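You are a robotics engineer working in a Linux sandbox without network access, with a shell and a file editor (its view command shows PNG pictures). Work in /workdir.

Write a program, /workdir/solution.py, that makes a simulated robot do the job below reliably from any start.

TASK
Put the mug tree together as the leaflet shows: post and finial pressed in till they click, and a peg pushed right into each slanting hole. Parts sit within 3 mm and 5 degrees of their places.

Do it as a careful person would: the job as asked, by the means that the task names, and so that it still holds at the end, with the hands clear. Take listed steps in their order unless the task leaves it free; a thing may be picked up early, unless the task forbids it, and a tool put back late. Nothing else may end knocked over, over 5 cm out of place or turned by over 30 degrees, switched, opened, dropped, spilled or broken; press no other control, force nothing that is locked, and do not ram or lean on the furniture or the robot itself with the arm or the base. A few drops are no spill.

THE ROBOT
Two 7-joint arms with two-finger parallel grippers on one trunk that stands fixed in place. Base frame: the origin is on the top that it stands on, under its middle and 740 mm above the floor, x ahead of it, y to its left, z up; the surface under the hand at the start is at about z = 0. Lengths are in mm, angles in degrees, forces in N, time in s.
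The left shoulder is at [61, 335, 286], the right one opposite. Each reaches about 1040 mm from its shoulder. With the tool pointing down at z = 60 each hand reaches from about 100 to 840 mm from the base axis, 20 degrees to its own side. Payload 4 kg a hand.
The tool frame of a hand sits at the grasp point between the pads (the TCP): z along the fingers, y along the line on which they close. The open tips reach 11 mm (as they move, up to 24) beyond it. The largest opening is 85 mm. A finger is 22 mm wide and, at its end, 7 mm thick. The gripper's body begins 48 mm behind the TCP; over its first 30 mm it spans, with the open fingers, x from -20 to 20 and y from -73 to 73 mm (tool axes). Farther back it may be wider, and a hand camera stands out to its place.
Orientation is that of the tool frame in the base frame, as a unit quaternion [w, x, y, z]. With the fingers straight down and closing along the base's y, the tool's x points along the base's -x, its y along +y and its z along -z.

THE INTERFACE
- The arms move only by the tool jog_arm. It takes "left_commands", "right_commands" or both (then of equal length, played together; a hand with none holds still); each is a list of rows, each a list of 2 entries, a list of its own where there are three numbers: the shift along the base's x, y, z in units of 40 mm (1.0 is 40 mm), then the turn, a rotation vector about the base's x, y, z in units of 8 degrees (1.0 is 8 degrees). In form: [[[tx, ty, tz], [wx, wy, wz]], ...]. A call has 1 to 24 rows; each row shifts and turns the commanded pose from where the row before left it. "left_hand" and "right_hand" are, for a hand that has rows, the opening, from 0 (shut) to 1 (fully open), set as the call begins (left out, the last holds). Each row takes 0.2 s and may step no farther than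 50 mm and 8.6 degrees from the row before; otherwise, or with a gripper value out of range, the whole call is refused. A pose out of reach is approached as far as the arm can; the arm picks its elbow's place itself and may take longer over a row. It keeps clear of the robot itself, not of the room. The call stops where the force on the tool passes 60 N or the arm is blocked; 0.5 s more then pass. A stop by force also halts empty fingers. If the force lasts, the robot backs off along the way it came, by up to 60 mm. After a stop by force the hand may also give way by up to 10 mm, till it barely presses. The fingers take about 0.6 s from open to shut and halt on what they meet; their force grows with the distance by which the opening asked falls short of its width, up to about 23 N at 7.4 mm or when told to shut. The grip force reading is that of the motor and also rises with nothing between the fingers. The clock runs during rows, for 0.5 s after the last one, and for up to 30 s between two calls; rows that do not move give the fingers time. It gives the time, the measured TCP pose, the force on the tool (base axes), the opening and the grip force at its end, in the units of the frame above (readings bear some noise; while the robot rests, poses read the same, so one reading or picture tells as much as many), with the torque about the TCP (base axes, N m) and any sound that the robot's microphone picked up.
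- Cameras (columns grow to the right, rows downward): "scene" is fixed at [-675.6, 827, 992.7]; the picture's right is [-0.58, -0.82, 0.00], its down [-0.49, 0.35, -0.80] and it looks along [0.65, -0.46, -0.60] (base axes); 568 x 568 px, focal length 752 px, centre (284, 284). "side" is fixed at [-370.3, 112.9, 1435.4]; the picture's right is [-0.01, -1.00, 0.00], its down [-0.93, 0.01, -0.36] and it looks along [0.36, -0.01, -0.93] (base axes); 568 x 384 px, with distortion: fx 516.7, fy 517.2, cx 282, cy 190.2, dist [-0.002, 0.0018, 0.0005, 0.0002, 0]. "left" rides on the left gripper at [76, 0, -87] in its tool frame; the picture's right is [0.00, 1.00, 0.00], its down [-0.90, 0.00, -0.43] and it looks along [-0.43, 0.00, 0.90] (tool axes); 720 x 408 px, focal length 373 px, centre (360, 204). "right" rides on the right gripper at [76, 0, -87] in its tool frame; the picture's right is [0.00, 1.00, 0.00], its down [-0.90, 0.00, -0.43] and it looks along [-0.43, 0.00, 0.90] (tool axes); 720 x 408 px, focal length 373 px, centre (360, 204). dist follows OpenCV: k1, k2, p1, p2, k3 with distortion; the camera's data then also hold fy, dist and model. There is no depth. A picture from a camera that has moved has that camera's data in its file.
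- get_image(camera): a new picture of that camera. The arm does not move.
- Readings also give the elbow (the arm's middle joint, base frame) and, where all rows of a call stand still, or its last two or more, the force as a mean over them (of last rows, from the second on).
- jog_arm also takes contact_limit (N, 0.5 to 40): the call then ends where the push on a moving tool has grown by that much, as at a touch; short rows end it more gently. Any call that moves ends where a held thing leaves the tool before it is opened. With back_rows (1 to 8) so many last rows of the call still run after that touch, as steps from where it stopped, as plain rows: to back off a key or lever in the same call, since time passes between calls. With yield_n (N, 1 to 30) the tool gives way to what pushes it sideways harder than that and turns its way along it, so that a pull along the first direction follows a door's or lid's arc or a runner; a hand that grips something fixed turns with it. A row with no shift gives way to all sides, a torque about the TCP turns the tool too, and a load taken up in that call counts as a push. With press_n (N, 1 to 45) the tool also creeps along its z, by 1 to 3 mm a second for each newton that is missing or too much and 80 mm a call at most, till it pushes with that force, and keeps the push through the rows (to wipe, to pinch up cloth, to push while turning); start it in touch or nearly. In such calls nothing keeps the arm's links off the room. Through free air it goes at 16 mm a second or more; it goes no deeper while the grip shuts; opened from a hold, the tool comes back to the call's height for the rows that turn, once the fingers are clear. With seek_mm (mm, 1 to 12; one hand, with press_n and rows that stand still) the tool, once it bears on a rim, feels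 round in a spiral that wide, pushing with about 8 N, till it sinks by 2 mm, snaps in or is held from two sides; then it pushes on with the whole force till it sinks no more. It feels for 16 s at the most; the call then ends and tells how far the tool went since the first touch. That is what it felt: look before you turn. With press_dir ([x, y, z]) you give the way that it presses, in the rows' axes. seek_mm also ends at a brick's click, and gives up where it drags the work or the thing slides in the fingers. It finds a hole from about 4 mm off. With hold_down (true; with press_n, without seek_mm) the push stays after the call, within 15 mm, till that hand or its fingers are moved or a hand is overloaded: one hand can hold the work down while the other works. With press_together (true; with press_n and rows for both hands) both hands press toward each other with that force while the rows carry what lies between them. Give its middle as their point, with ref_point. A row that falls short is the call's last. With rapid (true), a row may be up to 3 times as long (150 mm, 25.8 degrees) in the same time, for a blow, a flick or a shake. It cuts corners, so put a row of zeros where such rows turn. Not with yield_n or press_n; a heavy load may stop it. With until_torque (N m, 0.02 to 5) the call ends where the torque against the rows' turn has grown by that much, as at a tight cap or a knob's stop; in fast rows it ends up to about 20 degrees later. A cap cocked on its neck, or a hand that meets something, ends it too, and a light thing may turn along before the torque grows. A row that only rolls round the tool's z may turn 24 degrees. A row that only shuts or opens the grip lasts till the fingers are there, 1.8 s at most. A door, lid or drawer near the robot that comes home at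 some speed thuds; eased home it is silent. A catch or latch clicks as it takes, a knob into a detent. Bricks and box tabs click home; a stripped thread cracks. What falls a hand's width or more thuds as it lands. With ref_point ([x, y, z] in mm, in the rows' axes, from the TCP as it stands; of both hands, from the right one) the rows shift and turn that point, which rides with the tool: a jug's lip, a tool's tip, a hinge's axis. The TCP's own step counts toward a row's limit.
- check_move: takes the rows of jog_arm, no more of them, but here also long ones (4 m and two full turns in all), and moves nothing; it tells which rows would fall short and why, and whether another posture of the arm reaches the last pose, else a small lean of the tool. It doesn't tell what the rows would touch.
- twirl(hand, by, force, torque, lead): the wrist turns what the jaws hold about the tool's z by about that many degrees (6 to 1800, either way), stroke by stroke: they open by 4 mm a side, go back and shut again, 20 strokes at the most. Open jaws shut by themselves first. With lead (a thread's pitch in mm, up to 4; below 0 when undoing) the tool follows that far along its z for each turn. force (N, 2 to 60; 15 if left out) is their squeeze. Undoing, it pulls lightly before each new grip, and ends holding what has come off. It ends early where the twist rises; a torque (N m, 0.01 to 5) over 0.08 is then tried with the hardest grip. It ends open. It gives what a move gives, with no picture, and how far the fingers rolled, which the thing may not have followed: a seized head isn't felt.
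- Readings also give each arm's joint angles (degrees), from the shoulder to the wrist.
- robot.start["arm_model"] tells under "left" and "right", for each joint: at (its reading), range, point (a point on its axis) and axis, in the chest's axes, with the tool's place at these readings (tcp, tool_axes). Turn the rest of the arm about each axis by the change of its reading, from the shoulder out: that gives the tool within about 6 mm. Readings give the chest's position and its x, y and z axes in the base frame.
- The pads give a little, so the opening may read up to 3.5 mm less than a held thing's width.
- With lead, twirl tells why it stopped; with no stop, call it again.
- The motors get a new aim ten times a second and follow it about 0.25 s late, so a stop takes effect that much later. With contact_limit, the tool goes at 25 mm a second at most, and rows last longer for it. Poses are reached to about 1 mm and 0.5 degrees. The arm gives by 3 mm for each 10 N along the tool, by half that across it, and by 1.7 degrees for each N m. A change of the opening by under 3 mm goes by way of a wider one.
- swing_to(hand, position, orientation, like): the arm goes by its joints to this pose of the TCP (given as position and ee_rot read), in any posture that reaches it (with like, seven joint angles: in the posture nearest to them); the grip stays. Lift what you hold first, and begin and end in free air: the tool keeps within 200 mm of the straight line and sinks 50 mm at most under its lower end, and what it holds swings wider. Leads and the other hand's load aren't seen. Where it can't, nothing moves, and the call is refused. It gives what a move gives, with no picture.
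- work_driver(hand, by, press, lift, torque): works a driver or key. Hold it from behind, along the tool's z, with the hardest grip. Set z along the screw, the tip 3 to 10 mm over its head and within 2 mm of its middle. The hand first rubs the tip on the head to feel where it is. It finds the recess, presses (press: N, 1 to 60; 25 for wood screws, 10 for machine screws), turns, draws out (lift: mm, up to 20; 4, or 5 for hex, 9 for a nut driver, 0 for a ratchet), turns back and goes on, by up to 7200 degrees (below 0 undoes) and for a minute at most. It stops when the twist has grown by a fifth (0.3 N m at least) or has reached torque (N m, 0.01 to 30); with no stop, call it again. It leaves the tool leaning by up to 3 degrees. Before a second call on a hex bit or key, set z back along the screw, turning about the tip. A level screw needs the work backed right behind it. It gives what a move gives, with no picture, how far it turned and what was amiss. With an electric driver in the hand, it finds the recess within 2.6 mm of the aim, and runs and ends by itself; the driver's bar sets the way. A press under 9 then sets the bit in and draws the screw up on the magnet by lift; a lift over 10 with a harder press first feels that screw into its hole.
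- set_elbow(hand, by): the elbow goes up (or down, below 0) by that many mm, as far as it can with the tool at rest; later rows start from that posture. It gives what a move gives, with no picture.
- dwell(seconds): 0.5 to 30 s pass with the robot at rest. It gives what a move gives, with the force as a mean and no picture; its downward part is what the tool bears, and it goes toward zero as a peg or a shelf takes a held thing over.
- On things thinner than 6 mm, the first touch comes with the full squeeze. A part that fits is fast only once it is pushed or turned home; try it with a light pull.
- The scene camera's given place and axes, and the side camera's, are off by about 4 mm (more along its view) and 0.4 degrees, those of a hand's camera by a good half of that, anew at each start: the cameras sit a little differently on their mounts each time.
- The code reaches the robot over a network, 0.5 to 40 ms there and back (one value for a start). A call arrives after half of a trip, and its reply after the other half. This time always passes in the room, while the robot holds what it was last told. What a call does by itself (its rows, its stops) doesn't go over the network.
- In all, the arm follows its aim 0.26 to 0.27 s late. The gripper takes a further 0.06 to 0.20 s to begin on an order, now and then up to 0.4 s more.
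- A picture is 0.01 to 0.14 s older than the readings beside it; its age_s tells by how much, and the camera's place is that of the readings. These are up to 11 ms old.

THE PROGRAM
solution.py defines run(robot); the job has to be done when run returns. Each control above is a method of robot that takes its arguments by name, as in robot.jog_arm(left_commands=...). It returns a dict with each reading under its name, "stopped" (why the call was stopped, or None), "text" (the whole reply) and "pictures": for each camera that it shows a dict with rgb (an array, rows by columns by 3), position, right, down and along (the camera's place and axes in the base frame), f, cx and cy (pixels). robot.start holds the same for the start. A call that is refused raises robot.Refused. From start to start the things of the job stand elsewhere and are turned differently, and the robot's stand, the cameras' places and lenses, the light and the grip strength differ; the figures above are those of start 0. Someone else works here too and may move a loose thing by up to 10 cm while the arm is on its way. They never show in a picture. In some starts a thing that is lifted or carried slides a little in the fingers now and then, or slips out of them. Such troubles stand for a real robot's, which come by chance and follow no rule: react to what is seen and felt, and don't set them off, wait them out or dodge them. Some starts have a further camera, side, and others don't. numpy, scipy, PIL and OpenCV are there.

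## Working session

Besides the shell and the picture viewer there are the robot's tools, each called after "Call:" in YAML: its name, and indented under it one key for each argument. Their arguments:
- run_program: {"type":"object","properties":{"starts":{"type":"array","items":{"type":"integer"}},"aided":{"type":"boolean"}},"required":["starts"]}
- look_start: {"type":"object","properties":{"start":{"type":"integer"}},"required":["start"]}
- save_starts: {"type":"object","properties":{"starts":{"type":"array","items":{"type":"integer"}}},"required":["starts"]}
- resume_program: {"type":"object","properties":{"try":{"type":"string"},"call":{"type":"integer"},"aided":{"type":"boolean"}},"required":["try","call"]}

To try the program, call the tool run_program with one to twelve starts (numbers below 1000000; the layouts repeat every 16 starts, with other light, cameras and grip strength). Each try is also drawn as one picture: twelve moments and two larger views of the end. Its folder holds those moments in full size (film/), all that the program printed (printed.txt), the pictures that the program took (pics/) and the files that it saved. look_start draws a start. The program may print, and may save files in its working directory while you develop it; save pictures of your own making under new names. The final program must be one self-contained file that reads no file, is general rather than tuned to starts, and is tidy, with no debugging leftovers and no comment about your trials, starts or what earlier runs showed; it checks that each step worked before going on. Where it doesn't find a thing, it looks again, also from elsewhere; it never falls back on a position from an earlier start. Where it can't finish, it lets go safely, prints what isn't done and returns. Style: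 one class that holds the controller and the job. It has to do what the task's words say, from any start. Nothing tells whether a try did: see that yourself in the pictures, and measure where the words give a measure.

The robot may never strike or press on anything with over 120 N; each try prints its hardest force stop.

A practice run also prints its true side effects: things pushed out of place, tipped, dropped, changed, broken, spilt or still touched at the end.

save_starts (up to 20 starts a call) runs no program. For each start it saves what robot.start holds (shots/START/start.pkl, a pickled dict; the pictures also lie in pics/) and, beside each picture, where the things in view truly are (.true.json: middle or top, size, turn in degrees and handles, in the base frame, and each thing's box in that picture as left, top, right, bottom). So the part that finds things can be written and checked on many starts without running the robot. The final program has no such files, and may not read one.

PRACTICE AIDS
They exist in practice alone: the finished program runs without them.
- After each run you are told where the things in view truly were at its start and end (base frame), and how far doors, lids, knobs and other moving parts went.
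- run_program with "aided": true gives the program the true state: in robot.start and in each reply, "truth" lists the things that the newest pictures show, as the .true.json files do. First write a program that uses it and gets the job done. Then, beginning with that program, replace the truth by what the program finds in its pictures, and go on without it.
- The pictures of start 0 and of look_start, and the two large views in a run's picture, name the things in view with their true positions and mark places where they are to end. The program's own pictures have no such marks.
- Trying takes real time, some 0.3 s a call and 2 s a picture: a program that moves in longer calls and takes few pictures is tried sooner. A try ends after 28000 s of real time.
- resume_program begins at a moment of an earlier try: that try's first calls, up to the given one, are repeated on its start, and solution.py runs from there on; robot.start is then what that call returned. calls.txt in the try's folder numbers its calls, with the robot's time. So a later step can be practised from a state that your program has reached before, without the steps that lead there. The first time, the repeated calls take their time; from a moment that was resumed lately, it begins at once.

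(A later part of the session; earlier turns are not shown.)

```bash
cd /workdir && ls && cat mk.sh && wc -l dev/head.py dev/shapes.py dev/core.py dev/see.py dev/find.py dev/job.py dev/dbg.py dev/tail.py && ./mk.sh ck && python3 -m py_compile solution.py && echo ok
```

```text
__pycache__
dev
dev_v1
dev_v2
fake_run.py
log.txt
mk.sh
pics
runs
shots
shots.pkl
solution.py
start0
t1.py
t10.py
t11.py
t12.py
t13.py
t14.py
t15.py
t16.py
t17.py
t18.py
t2.py
t3.py
t4.py
t5.py
t6.py
t7.py
t8.py
t9.py
v
#!/bin/bash
cd /workdir
P="dev/head.py dev/shapes.py dev/core.py dev/see.py dev/find.py dev/job.py"
if [ "$1" = final ]; then cat $P dev/tail.py | grep -v '# DEV' > solution.py; else cat $P dev/dbg.py $(for f in "$@"; do echo dev/$f.py; done) > solution.py; fi
python3 -m py_compile solution.py
  119 dev/head.py
   98 dev/shapes.py
  324 dev/core.py
  141 dev/see.py
  227 dev/find.py
  384 dev/job.py
   99 dev/dbg.py
    4 dev/tail.py
 1396 total
ok
```

```bash
cd /workdir && cat dev/head.py dev/shapes.py dev/core.py
```

```text
import itertools
from collections import Counter
from functools import partial

import cv2
import numpy as np
from scipy import ndimage
from scipy.sparse.csgraph import shortest_path
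from scipy.spatial.distance import cdist
from scipy.spatial.transform import Rotation

HANDS = ('left', 'right')
X, Y, Z = np.eye(3)
BACK, LIFT, WAIT, FAR, NEAR = 55.0, 70.0, 100.0, 30.0, 5.0
CELL = 5.0
CELLS = np.stack(np.meshgrid(np.arange(-100, 750, CELL), np.arange(-1150, 1150, CELL), 0, indexing='ij'), 3)[:, :, 0]
CAMERA_AT = np.array([76.0, 0.0, -87.0])
CAMERA_AXES = Rotation.from_matrix([[0, -0.9028, -0.43], [1, 0, 0], [0, -0.43, 0.9028]]).as_matrix()


def unit(v):
    v = np.asarray(v, float)
    return v / np.maximum(np.linalg.norm(v, axis=-1, keepdims=True), 1e-12)


def turn(axis, degrees):
    return Rotation.from_rotvec(unit(axis) * np.radians(degrees)).as_matrix()


def bearing(azimuth, elevation=0.0):
    a, e = np.radians(azimuth), np.radians(elevation)
    return np.array([np.cos(a) * np.cos(e), np.sin(a) * np.cos(e), np.sin(e)])


def pose(at, z=Z, x=None):
    """A 4 x 4 pose at a point, with its z as given and its x as near to x as can be."""
    z = unit(z)
    x = np.asarray(x if x is not None else X if abs(z[0]) < 0.9 else Y, float)
    x = unit(x - z * (x @ z))
    return rigid(np.column_stack([x, np.cross(z, x), z]), at)


def rigid(rotation=np.eye(3), at=(0, 0, 0)):
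    out = np.eye(4)
    out[:3, :3], out[:3, 3] = rotation, at
    return out


def shifted(frame, by):
    return rigid(at=by) @ frame


def carry(frames, points):
    """Points (or balls: x, y, z, radius) of a frame, in the frame that it is given in."""
    points = np.asarray(points, float)
    moved = points[..., :3] @ np.swapaxes(frames[..., :3, :3], -1, -2)
    moved = moved + (frames[..., None, :3, 3] if frames.ndim > 2 else frames[:3, 3])
    if points.shape[-1] == 3:
        return moved
    return np.concatenate([moved, np.broadcast_to(points[..., 3:], moved.shape[:-1] + (1,))], -1)


def gap(a, b):
    """The shift (mm) and the rotation vector (degrees) that lead from pose a to pose b."""
    return b[:3, 3] - a[:3, 3], Rotation.from_matrix(b[:3, :3] @ a[:3, :3].T).as_rotvec(degrees=True)


def rod(a, b, radius):
    count = int(np.linalg.norm(np.subtract(b, a)) / (0.8 * radius)) + 2
    return np.column_stack([np.linspace(a, b, count), np.full(count, radius)])


def block(frame, low, high):
    """A box as the planes (outward normal, offset) that bound it."""
    normals = np.vstack([frame[:3, :3].T, -frame[:3, :3].T])
    return np.column_stack([normals, normals @ frame[:3, 3] + np.concatenate([high, np.negative(low)])])


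def tip_reach(opening):
    return 24.0 - 13.0 * (opening / 85.0) ** 2


def hand_balls(opening):
    """Balls that cover the gripper, its cameras and the wrist, in the tool's frame."""
    half, tip = opening / 2, tip_reach(opening)
    finger = [(x, half + y, tip - back, r) for x in (-7, 0, 7)
              for y, back, r in ((3.5, 4, 4), (3.8, 12, 4.5), (4.5, 21, 5), (6, 31, 6.5))]
    finger += [(0, half + 9, tip - 48, 16), (0, half / 2 + 31, tip / 2 - 56, 18),
               (0, 46 + half / 4, -80, 19), (0, 20, -70, 22), (-42, 10, -98, 25), (58, 22, -152, 27)]
    finger = np.array(finger, float)
    body = [(81, 0, -98, 24), (50, 0, -112, 14)] + [(0, 0, z, 43) for z in range(-120, -260, -33)]
    return np.vstack([finger, finger * (1, -1, 1, 1), body])


def nudge(by):
    """Small changes of pose, each a shift (mm) and a rotation vector (degrees)."""
    out = np.tile(np.eye(4), by.shape[:-1] + (1, 1))
    out[..., :3, :3], out[..., :3, 3] = Rotation.from_rotvec(by[..., 3:], degrees=True).as_matrix(), by[..., :3]
    return out


def spun(frame, angles):
    """A pose turned about its own z by each of the angles."""
    return frame @ nudge(np.outer(angles, np.eye(6)[5]))


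def backed(tools):
    return tools @ rigid(at=-BACK * Z)


def grasp(height, lean, back=0.0):
    """The tool's pose in the frame of a part, which it takes from above at a height, leaning toward the part's x."""
    return rigid(turn(X, 180) @ turn(Y, -lean), height * Z) @ rigid(at=-back * Z)


def viewpoint(eye, target, up):
    """The tool pose whose camera sees the target from the eye, in the upper middle of its picture."""
    camera = pose(eye, target - eye, np.cross(target - eye, up)) @ rigid(turn(X, -8))
    return camera @ np.linalg.inv(rigid(CAMERA_AXES, CAMERA_AT))


def ramp(value, zero, one):
    return np.clip((value - zero) / (one - zero), 0, 1)


def girth(shape, heights):
    return np.interp(heights, *shape['profile'], left=-1, right=-1)


def turned(name, wood, profile, grasps=()):
    """A part off the lathe, from the (height, radius) corners of its profile; its z runs up from its lower end.

    Each of its grasps is a height, the width there and the angles by which the tool may lean from its axis."""
    corners = np.array([(profile[0][0], 0), *profile, (profile[-1][0], 0)], float)
    rings = np.vstack([np.column_stack([np.linspace(a, b, count), np.tile(unit(b - a), (count, 1))])
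                       for a, b in zip(corners, corners[1:]) for count in [int(np.linalg.norm(b - a) / 1.5) + 2]])
    height, radius, rise, spread = rings.T[..., None, None]
    spokes = np.array([bearing(angle) for angle in range(0, 361, 6)])
    length = corners[-1, 0]
    shape = dict(name=name, wood=wood, profile=corners[1:-1].T, length=length, grasps=grasps, rims=np.zeros((0, 9)),
                 skin=np.concatenate([radius * spokes + height * Z, rise * spokes - spread * Z], 2))
    heights = np.arange(4, length - 3, max(6, length / 25))
    radii = np.minimum(girth(shape, heights), np.minimum(heights, length - heights) + 3).clip(0, 22)
    disc = [(*(ring * spoke + 11 * Z), 12) for ring in (35, 55) for spoke in spokes[1::2] if ring < corners[1, 1]]
    return dict(shape, balls=np.vstack([np.column_stack([heights[:, None] * Z, radii]), *disc]))


def drilled(shape, holes, radius):
    """The shape with the rims of holes (poses at their mouths): points, tangents and the surface's normals."""
    rims = [shape['rims']]
    for hole in holes:
        points = carry(hole, [radius * bearing(angle) for angle in range(0, 360, 10)])
        normals = np.tile(Z, (len(points), 1))
        if hole[2, 2] < 0.99:
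            for _ in range(4):
                points += hole[:3, 2] * (BARREL - np.hypot(*points[:, :2].T))[:, None]
            normals = unit(points * (1, 1, 0))
        rims.append(np.hstack([points, unit(np.roll(points, 1, 0) - np.roll(points, -1, 0)), normals]))
    return dict(shape, rims=np.vstack(rims))


def outline(shape, eye):
    """The points of a shape's outline as seen from the eye, the ways that lead off the wood, and which are rims."""
    skin = shape['skin']
    facing = (skin[..., 3:] * (eye - skin[..., :3])).sum(2)
    found = []
    for a, b in ((np.s_[1:], np.s_[:-1]), (np.s_[:, 1:], np.s_[:, :-1])):
        cut = facing[a] * facing[b] < 0
        share = facing[a][cut] / (facing[a][cut] - facing[b][cut])
        found.append(skin[a][cut] + share[:, None] * (skin[b][cut] - skin[a][cut]))
    edge, rims = np.vstack(found), shape['rims']
    rims = rims[(unit(eye - rims[:, :3]) * rims[:, 6:]).sum(1) > 0.3]
    rims = np.hstack([rims[:, :3], np.cross(rims[:, 3:6], unit(eye - rims[:, :3]))])
    steps = np.geomspace(1.5, 260, 70)
    kept = []
    for points, ahead in ((edge, np.append(steps, -steps)), (rims, steps)):
        ray = points[:, None, :3] + unit(eye - points[:, None, :3]) * ahead[:, None]
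        kept.append(points[~(np.hypot(ray[..., 0], ray[..., 1]) < girth(shape, ray[..., 2]) - 0.2).any(1)])
    return np.vstack(kept), np.repeat([False, True], [len(points) for points in kept])


def body(shape, frame, pivot, doubt):
    """A shape at a pose that may be off by a doubt: shifts (mm) along and turns (degrees) about the pivot's axes."""
    return dict(shape=shape, frame=frame, pivot=pivot, doubt=np.array(doubt, float))


def displaced(part, by):
    pivot = part['pivot'] @ nudge(by)
    return dict(part, pivot=pivot, frame=pivot @ np.linalg.inv(part['pivot']) @ part['frame'])


# The kit, as heights above the table in the finished tree or above a part's lower end.
LEAFLET_HEIGHT, LEAFLET_LEAN = 270.0, 27.0
BARREL, SLANT, TOP = 19.0, 35.0, 246.0
# A peg hangs loosely in its hole, by the least angle on an edge between two facets of its tenon and by the most on a
# facet. While the tree is touched, the pegs in it creep from edge to facet.
FACET, LEAST_SAG, MOST_SAG = 30.0, 3.2, 4.7
FOOT_PROFILE = [(0, 62), (3, 66), (11.7, 66), (15.1, 63.5), (16.8, 59.5), (22, 22)]
STEM_PROFILE = [(22.01, 21), (27, 22), (33, 18), (44, 13.7), (56, 13.7), (71, 17), (75, 19), (109.5, 19), (116, 14.4),
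                (120, 14.4), (126, 19), (163.5, 19), (170, 14.4), (174, 14.4), (181, 19), (217, 19), (223.6, 14.6),
                (TOP, 13.5)]
FOOT = turned('foot', 'cherry', FOOT_PROFILE)
TRUNK = turned('tree', 'cherry', FOOT_PROFILE + STEM_PROFILE)
POST = turned('post', 'cherry', [(0, 8.5), (1, 9.7), (16, 9.7)] + [(z - 6, radius) for z, radius in STEM_PROFILE],
              [(198, 38, (15, 0, 30, 45)), (138, 38, (60, 75, 90, -75, -90))])
PEG = turned('peg', 'maple', [(0, 3.8), (1, 4.75), (22, 4.75), (29, 6.5), (70, 6.5), (75, 5.5), (80, 8), (85, 8), (89, 3.5)],
             [(76, 16, (30, 45, 15)), (62, 13, (45, 60, 75))])
FINIAL = turned('finial', 'maple', [(0, 3.9), (1, 4.85), (10, 4.85), (10.01, 12.5), (13, 12.5), (17, 8.7), (24, 14),
                                    (36, 14), (47, 1.5)], [(44, 28, (30, 15, 45, 0)), (32, 28, (45, 60, 75))])

# The leaflet's steps in their order: the part, its hole's mouth in the tree, and the hole's depth and radius.
STEPS = {'post': dict(shape=POST, hole=rigid(at=22 * Z), depth=16.0, radius=10.0)}
STEPS.update({f'{level} peg {1 + side}': dict(
    shape=PEG, hole=pose(BARREL * bearing(angle) + (97.4 + 54 * k) * Z, bearing(angle, SLANT), Z), depth=17.4, radius=4.9)
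    for k, level in enumerate(('lower', 'middle', 'upper')) for side, angle in enumerate((60 * k, 60 * k + 180))})
STEPS['finial'] = dict(shape=FINIAL, hole=rigid(at=TOP * Z), depth=10.0, radius=4.9)
PEG_STEPS = [step for step in STEPS if STEPS[step]['shape'] is PEG]


class Failed(Exception):
    """A step that could not be done."""


class MugTree:
    def __init__(self, robot):
        self.robot, self.now = robot, robot.start
        self.random = np.random.default_rng(1)
        self.arms = {hand: self.read_arm(hand) for hand in HANDS}
        self.mount = {hand: np.eye(4) for hand in HANDS}
        self.balls = {'mast': np.vstack([rod((0, 0, 110), (-260, 0, 1000), 28), [(0, 0, 20, 56), (0, 0, 60, 48)]])}
        self.solids = {'table': np.array([[0, 0, 1.0, 0]]), 'plate': block(np.eye(4), (-115, -27, 88), (77, 27, 111))}
        self.heard, self.table_tint, self.relief, self.leaflets = '', {}, None, None
        self.bare, self.paper = np.zeros((2, *CELLS.shape[:2]), bool)
        self.tree, self.done, self.loose, self.held = None, set(), {}, {}
        self.bounds = np.zeros(3)
        self.mount_doubt = np.diag(np.tile([1.5, 1.5, 3.5, 0.2, 0.2, 0.2], 2) ** 2)

    # ---------------------------------------------------------------- kinematics

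    def read_arm(self, hand):
        """The arm's model, restated for all joints at zero."""
        model = self.robot.start['arm_model'][hand]
        chest = rigid(np.transpose(self.now['chest axes']), self.now['chest position'])
        tool = rigid(Rotation.from_matrix(np.transpose(model['tool_axes'])).as_matrix(), model['tcp'])
        arm = dict(points=carry(chest, model['point']), axes=unit(model['axis']) @ chest[:3, :3].T, tool=chest @ tool)
        tool, points, axes = self.forward(arm, -np.array([model['at']]))
        return dict(points=points[0], axes=axes[0], tool=tool[0], limits=np.array(model['range']))

    @staticmethod
    def forward(arm, joints):
        """Tool poses, joint points and joint axes for rows of joint angles."""
        link, points, axes = np.tile(np.eye(4), (len(joints), 1, 1)), [], []
        for point, axis, angle in zip(arm['points'], arm['axes'], np.radians(joints).T):
            points.append(link[:, :3, :3] @ point + link[:, :3, 3])
            axes.append(link[:, :3, :3] @ axis)
            link[:, :3, :3] = link[:, :3, :3] @ Rotation.from_rotvec(angle[:, None] * axis).as_matrix()
            link[:, :3, 3] = points[-1] - link[:, :3, :3] @ point
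        return link @ arm['tool'], np.stack(points, 1), np.stack(axes, 1)

    def converge(self, hand, joints, goals, steps=5):
        """The nearest joint angles that reach the goals, and which of them do."""
        joints = np.array(joints, float)
        for _ in range(steps):
            tool, points, axes = self.forward(self.arms[hand], joints)
            twist = Rotation.from_matrix(goals[..., :3, :3] @ tool[:, :3, :3].transpose(0, 2, 1)).as_rotvec()
            error = np.hstack([(goals[..., :3, 3] - tool[:, :3, 3]) / 300, twist])
            jac = np.concatenate([np.cross(axes, tool[:, None, :3, 3] - points) / 300, axes], 2)
            gain = np.linalg.solve(jac.transpose(0, 2, 1) @ jac + 1e-3 * np.eye(6), error[..., None])
            joints += np.degrees(jac @ gain)[..., 0]
        return joints, np.linalg.norm(error, axis=1) < 0.004

    def slack(self, hand, joints):
        """Degrees to spare before the arm would begin to swing its elbow or fall short."""
        limits = self.arms[hand]['limits']
        low, high = limits[:, 0] + (14, 12, 14, 16, 14, 10, 14), limits[:, 1] - (14, 12, 14, 3, 14, 10, 14)
        return np.minimum(joints - low, high - joints).min(-1)

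    def postures(self, hand, goals):
        """Joint angles for tool poses, over the elbow's swivel and the shoulder's and wrist's two ways."""
        arm = self.arms[hand]
        heights = arm['points'][:, 2]
        upper, fore, length = heights[3] - heights[1], heights[5] - heights[3], arm['tool'][2, 3] - heights[5]
        signs = np.sign(arm['axes'].sum(1))
        span = goals[:, :3, 3] - length * goals[:, :3, 2] - np.append(arm['points'][0, :2], heights[1])
        reach = np.linalg.norm(span, axis=1)
        swivels = np.radians([-75, -50, -25, 0, 25, 50, 75])
        index = np.flatnonzero((reach > 245) & (reach < upper + fore - 4))
        if not len(index):
            return index, np.zeros((0, 7))
        index, swivel = np.repeat(index, len(swivels)), np.tile(swivels, len(index))[:, None]
        along, reach = unit(span[index]), reach[index, None]
        side = unit(np.cross(along, Z))
        lift = np.arccos((upper ** 2 + reach ** 2 - fore ** 2) / (2 * upper * reach))
        first = np.cos(lift) * along + np.sin(lift) * (np.cos(swivel) * np.cross(side, along) + np.sin(swivel) * side)
        second = unit(span[index] - upper * first)
        hinge = signs[3] * unit(np.cross(first, second))
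        shoulder, elbow = (np.stack([np.cross(hinge, link), hinge, link], 2) for link in (first, second))
        wrist = elbow.transpose(0, 2, 1) @ goals[index, :3, :3] @ arm['tool'][:3, :3].T

        def euler(m, way):
            return np.column_stack([np.arctan2(way * m[:, 1, 2], way * m[:, 0, 2]),
                                    way * np.arccos(np.clip(m[:, 2, 2], -1, 1)),
                                    np.arctan2(way * m[:, 2, 1], -way * m[:, 2, 0])])

        bend = signs[3] * np.arccos((first * second).sum(1))
        joints = np.degrees(np.vstack([np.column_stack([euler(shoulder, a), bend, euler(wrist, b)])
                                       for a in (1, -1) for b in (1, -1)])) * signs
        keep = self.slack(hand, joints) > -3
        index, joints = np.tile(index, 4)[keep], joints[keep]
        if len(index):
            joints, keep = self.converge(hand, joints, goals[index], 4)
            keep &= self.slack(hand, joints) > 0
            index, joints = index[keep], joints[keep]
        return index, joints

    # ---------------------------------------------------------------- clearance

    def tool(self, hand):
        w, x, y, z = self.now[hand + '_ee_rot']
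        return rigid(Rotation.from_quat([x, y, z, w]).as_matrix(), self.now[hand + '_position'])

    def joints(self, hand):
        return np.array(self.now[hand + '_joint angles'], float)

    def opening(self, hand):
        return self.now[hand + '_opening']

    def link_balls(self, hand, joints):
        """Tool poses, and balls that cover the arm from above its shoulder to its wrist."""
        tool, points, _ = self.forward(self.arms[hand], joints)
        radii = [56, 52, 50, 50, 50, 52, 56, 66, 52, 46, 46, 46, 48, 58]
        centres = np.concatenate([np.linspace(points[:, 1], points[:, 3], 9, axis=1)[:, 1:],
                                  np.linspace(points[:, 3], points[:, 5], 7, axis=1)[:, 1:]], 1)
        return tool, np.concatenate([centres, np.tile(radii, (len(joints), 1))[..., None]], 2)

    def stand_balls(self, hand):
        x, y, top = self.arms[hand]['points'][0, :2].tolist() + [self.arms[hand]['points'][1, 2]]
        return np.vstack([rod((x, y, 0), (x, y, 170), 50), [(x - 20, y, 40, 48), (x, y, 220, 58), (x, y, top, 70)]])

    def riders(self, hand):
        """Balls that cover the hand and what it carries, in the tool's frame."""
        part = self.held.get(hand)
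        load = [carry(np.linalg.inv(part['grasp']), part['shape']['balls'])] if part else []
        return np.vstack([hand_balls(self.opening(hand)), *load])

    def arm_balls(self, hand, empty=False):
        links = self.link_balls(hand, self.joints(hand)[None])[1][0]
        return np.vstack([links, carry(self.tool(hand), hand_balls(self.opening(hand)) if empty else self.riders(hand))])

    @staticmethod
    def other(hand):
        return HANDS[hand == 'left']

    def room(self, balls, fixed, skip=()):
        """The least distance of each row of balls from the fixed balls and the known things."""
        fixed = np.vstack([fixed] + [b for name, b in self.balls.items() if name not in skip])
        flat = balls.reshape(-1, 4)
        near = np.concatenate([(cdist(part[:, :3], fixed[:, :3]) - fixed[:, 3]).min(1)
                               for part in np.array_split(flat, len(flat) // 4000 + 1)])
        for name, planes in self.solids.items():
            if name not in skip:
                near = np.minimum(near, (flat[:, :3] @ planes[:, :3].T - planes[:, 3]).max(1))
        if self.relief is not None:
            above = np.maximum(flat[:, 2] - LEAFLET_HEIGHT - 2 * CELL, 0)
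            cells = (flat[:, :3] - above[:, None] * Z - CELLS[0, 0]) / CELL
            near = np.minimum(near, np.hypot(ndimage.map_coordinates(self.relief, cells.T, order=1, mode='nearest'), above))
        return (near - flat[:, 3]).reshape(balls.shape[:-1]).min(-1)

    def hand_room(self, hand, tools, own, skip=(), partner=None):
        """Room round balls that ride on the tool; partner stands for the other arm, if not as it is now."""
        partner = self.arm_balls(self.other(hand)) if partner is None else partner
        return self.room(carry(tools, own), np.vstack([partner] + [self.stand_balls(h) for h in HANDS]), skip)

    def link_room(self, hand, joints, own, partner=None):
        """Room round the arm's links, and between the upper arm and what rides on the tool."""
        other = self.other(hand)
        partner = self.arm_balls(other) if partner is None else partner
        tool, links = self.link_balls(hand, joints)
        rider = carry(tool, own[own[:, 3] > 8])
        apart = np.linalg.norm(rider[:, :, None, :3] - links[:, None, :6, :3], axis=3)
        apart = (apart - rider[:, :, None, 3] - links[:, None, :6, 3]).min((1, 2))
        return np.minimum(apart, self.room(links, np.vstack([partner, self.stand_balls(other)])))

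    def best_postures(self, hand, tracks, own, partner=None):
        """For tracks (rows of tool poses that follow each other by jogs): the best first posture and its cost."""
        costs, best = np.full(len(tracks), np.inf), np.zeros((len(tracks), 7))
        index, first = self.postures(hand, tracks[:, 0])
        joints, cost = first, np.zeros(len(index))
        for k in range(tracks.shape[1]):
            if not len(index):
                return best, costs
            joints, reached = self.converge(hand, joints, tracks[index, k], 5 if k else 1)
            slack, room = self.slack(hand, joints), self.link_room(hand, joints, own, partner)
            cost = np.maximum(cost, 4 / (np.maximum(slack, 0) + 3) + 15 / np.clip(room, 1, 80))
            keep = reached & (slack > 0) & (room > 12)
            index, first, joints, cost = index[keep], first[keep], joints[keep], cost[keep]
        if len(index):
            elbow = self.forward(self.arms[hand], first)[1][:, 3, 2]
            cost += (710 - elbow) / 500 + np.abs(first - self.joints(hand)).sum(1) / 1000
            order = np.argsort(-cost)
            costs[index[order]], best[index[order]] = cost[order], first[order]
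        return best, costs

    # ---------------------------------------------------------------- motion

    def call(self, control, **arguments):
        try:
            self.now = getattr(self.robot, control)(**arguments)
        except self.robot.Refused as refusal:
            raise Failed(f'{control} was refused: {refusal}') from None
        self.heard += ''.join(line for line in self.now['text'].splitlines() if line.startswith('heard'))
        return self.now

    def route(self, hand, goal):
        """Postures that lead to the goal by straight lines in joint space, well clear of everything."""
        own = self.riders(hand)

        def measure(joints):
            tools, links = self.link_balls(hand, joints)
            balls = np.concatenate([carry(tools, own), links[:, 3:]], 1)
            room = np.minimum(self.hand_room(hand, tools, own), self.link_room(hand, joints, own))
            return room, (balls[..., 2] - balls[..., 3]).min(1)

        def free(joints):
            room, height = measure(joints)
            away = cdist(joints, ends, 'chebyshev')
            need = np.minimum(margin, (end_room - 2 + 0.4 * away).min(1))
            return (room > need) & (height > np.minimum(floor, (end_height - 15 + away).min(1)))

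        ends = np.array([self.joints(hand), goal])
        end_room, end_height = measure(ends)
        floor = 280 if self.relief is None else 185
        for count, spread, margin in ((0, 0, 25), (120, 20, 25), (250, 35, 18), (500, 55, 12)):
            nodes = ends[0] + self.random.uniform(-0.1, 1.1, (count, 1)).clip(0, 1) * (ends[1] - ends[0])
            nodes = nodes + self.random.normal(0, spread, (count, 7)) * self.random.uniform(0.3, 1, (count, 1))
            nodes = np.vstack([ends, nodes[self.slack(hand, nodes) > -2]])
            nodes = nodes[free(nodes) | (np.arange(len(nodes)) < 2)]
            weights = nodes * (1, 1.5, 1, 1.5, 0.7, 1, 0.4)
            graph, clear = cdist(weights, weights) ** 1.2 + 120, set()
            for _ in range(250):
                length, before = shortest_path(graph, directed=False, indices=1, return_predecessors=True)
                if np.isinf(length[0]):
                    break
                path = [0]
                while path[-1] != 1:
                    path.append(before[path[-1]])
                for a, b in zip(path, path[1:]):
                    if (a, b) not in clear:
                        steps = int(np.abs(nodes[a] - nodes[b]).max() / 2) + 3
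                        if not free(np.linspace(nodes[a], nodes[b], steps)).all():
                            graph[a, b] = graph[b, a] = np.inf
                            break
                        clear.add((a, b))
                else:
                    return nodes[path]
        return None

    def swing(self, hand, path):
        """Swing along a path of postures, in shorter swings where the arm refuses; tells whether it arrived."""
        here, ahead = path[0], list(path[1:])
        while ahead:
            span = np.abs(ahead[0] - here).max()
            if span < 100:
                tool = self.forward(self.arms[hand], ahead[0][None])[0][0]
                x, y, z, w = Rotation.from_matrix(tool[:3, :3]).as_quat().tolist()
                try:
                    self.call('swing_to', hand=hand, position=tool[:3, 3].tolist(), orientation=[w, x, y, z],
                              like=ahead[0].tolist())
                except Failed:
                    if span < 20:
                        return False
                else:
                    if self.now['stopped']:
                        raise Failed(self.now['stopped'])
                    here = ahead.pop(0)
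                    continue
            ahead.insert(0, here + (ahead[0] - here) / max(2, span // 100 + 1))
        return True

    def rows(self, hand, shift, spin=(0, 0, 0), step=30.0, **options):
        """Shift (mm) and turn (degrees) the commanded pose in even rows; tells why it stopped, if it did."""
        count = int(max(np.linalg.norm(shift) / step, np.linalg.norm(spin) / min(8, max(step / 3, 1)))) + 1
        row = [(np.asarray(shift) / count / 40).tolist(), (np.asarray(spin) / count / 8).tolist()]
        for done in range(0, count, 24):
            if self.call('jog_arm', **{hand + '_commands': [row] * min(24, count - done)}, **options)['stopped']:
                break
        return self.now['stopped']

    def move(self, *arguments, **options):
        if self.rows(*arguments, **options):
            raise Failed(self.now['stopped'])

    def jog(self, hand, goal, within=3.0, step=30.0, **options):
        """Go straight to a pose, and correct until the measured pose is that near to it."""
        for _ in range(4):
            self.move(hand, *gap(self.tool(hand), goal), step, **options)
            shift, spin = gap(self.tool(hand), goal)
            if np.linalg.norm(shift) < within and np.linalg.norm(spin) < max(0.5, within / 2):
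                break
        if np.linalg.norm(shift) > within + 2:
            raise Failed(f'the {hand} hand falls short')

    def grip(self, hand, opening):
        self.rows(hand, (0, 0, 0), **{hand + '_hand': min(1.0, opening / 85)})
        return self.opening(hand)

    def release(self, hand, opening):
        """Open the fingers and draw them back."""
        self.grip(hand, opening)
        self.held.pop(hand, None)
        self.rows(hand, -BACK * self.tool(hand)[:3, 2], step=12)

    def rate(self, hand, tracks, own, margin, skip=(), partner=None):
        """The best first posture for each track, and a cost that is infinite where it leaves less than a margin."""
        joints, costs, room = np.zeros((len(tracks), 7)), np.full(len(tracks), np.inf), np.full(len(tracks), np.inf)
        for k in np.argsort(tracks[..., 2, 3].mean(0)):
            if np.any(clear := room > margin):
                room[clear] = np.minimum(room[clear], self.hand_room(hand, tracks[clear, k], own, skip, partner))
        if np.any(clear := room > margin):
            joints[clear], costs[clear] = self.best_postures(hand, tracks[clear], own, partner)
        return joints, costs + 5 / np.clip(room - margin + 2, 2, 40)

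    def swing_to_best(self, hand, joints, costs, purpose):
        """Swing to the cheapest of some postures that there is a way to; gives its number."""
        for k in np.argsort(costs)[:4]:
            if np.isfinite(costs[k]) and (path := self.route(hand, joints[k])) is not None and self.swing(hand, path):
                return k
        raise Failed(f'the {hand} arm finds no way to {purpose}')

    def go_to_any(self, hand, tools, penalties, purpose):
        joints, costs = self.rate(hand, np.array(tools)[:, None], self.riders(hand), 20)
        self.swing_to_best(hand, joints, costs + penalties, purpose)

    def park(self, hand):
        """Bring a hand up and out to its own side of the work."""
        middle, side = 0 if self.tree is None else self.tree[1, 3], 1 if hand == 'left' else -1
        spots = list(itertools.product((240, 320), (220, 290, 360), (430, 500), range(0, 360, 45)))
        tools = [pose((x, middle + side * out, z), -Z, bearing(angle)) for x, out, z, angle in spots]
        if np.abs(np.array(tools) - self.tool(hand)).max((1, 2)).min() < 2 and self.tool(hand)[2, 2] < -0.99:
            return
        self.go_to_any(hand, tools, [(360 - out) / 200 for _, out, _, _ in spots], 'stand aside')
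```

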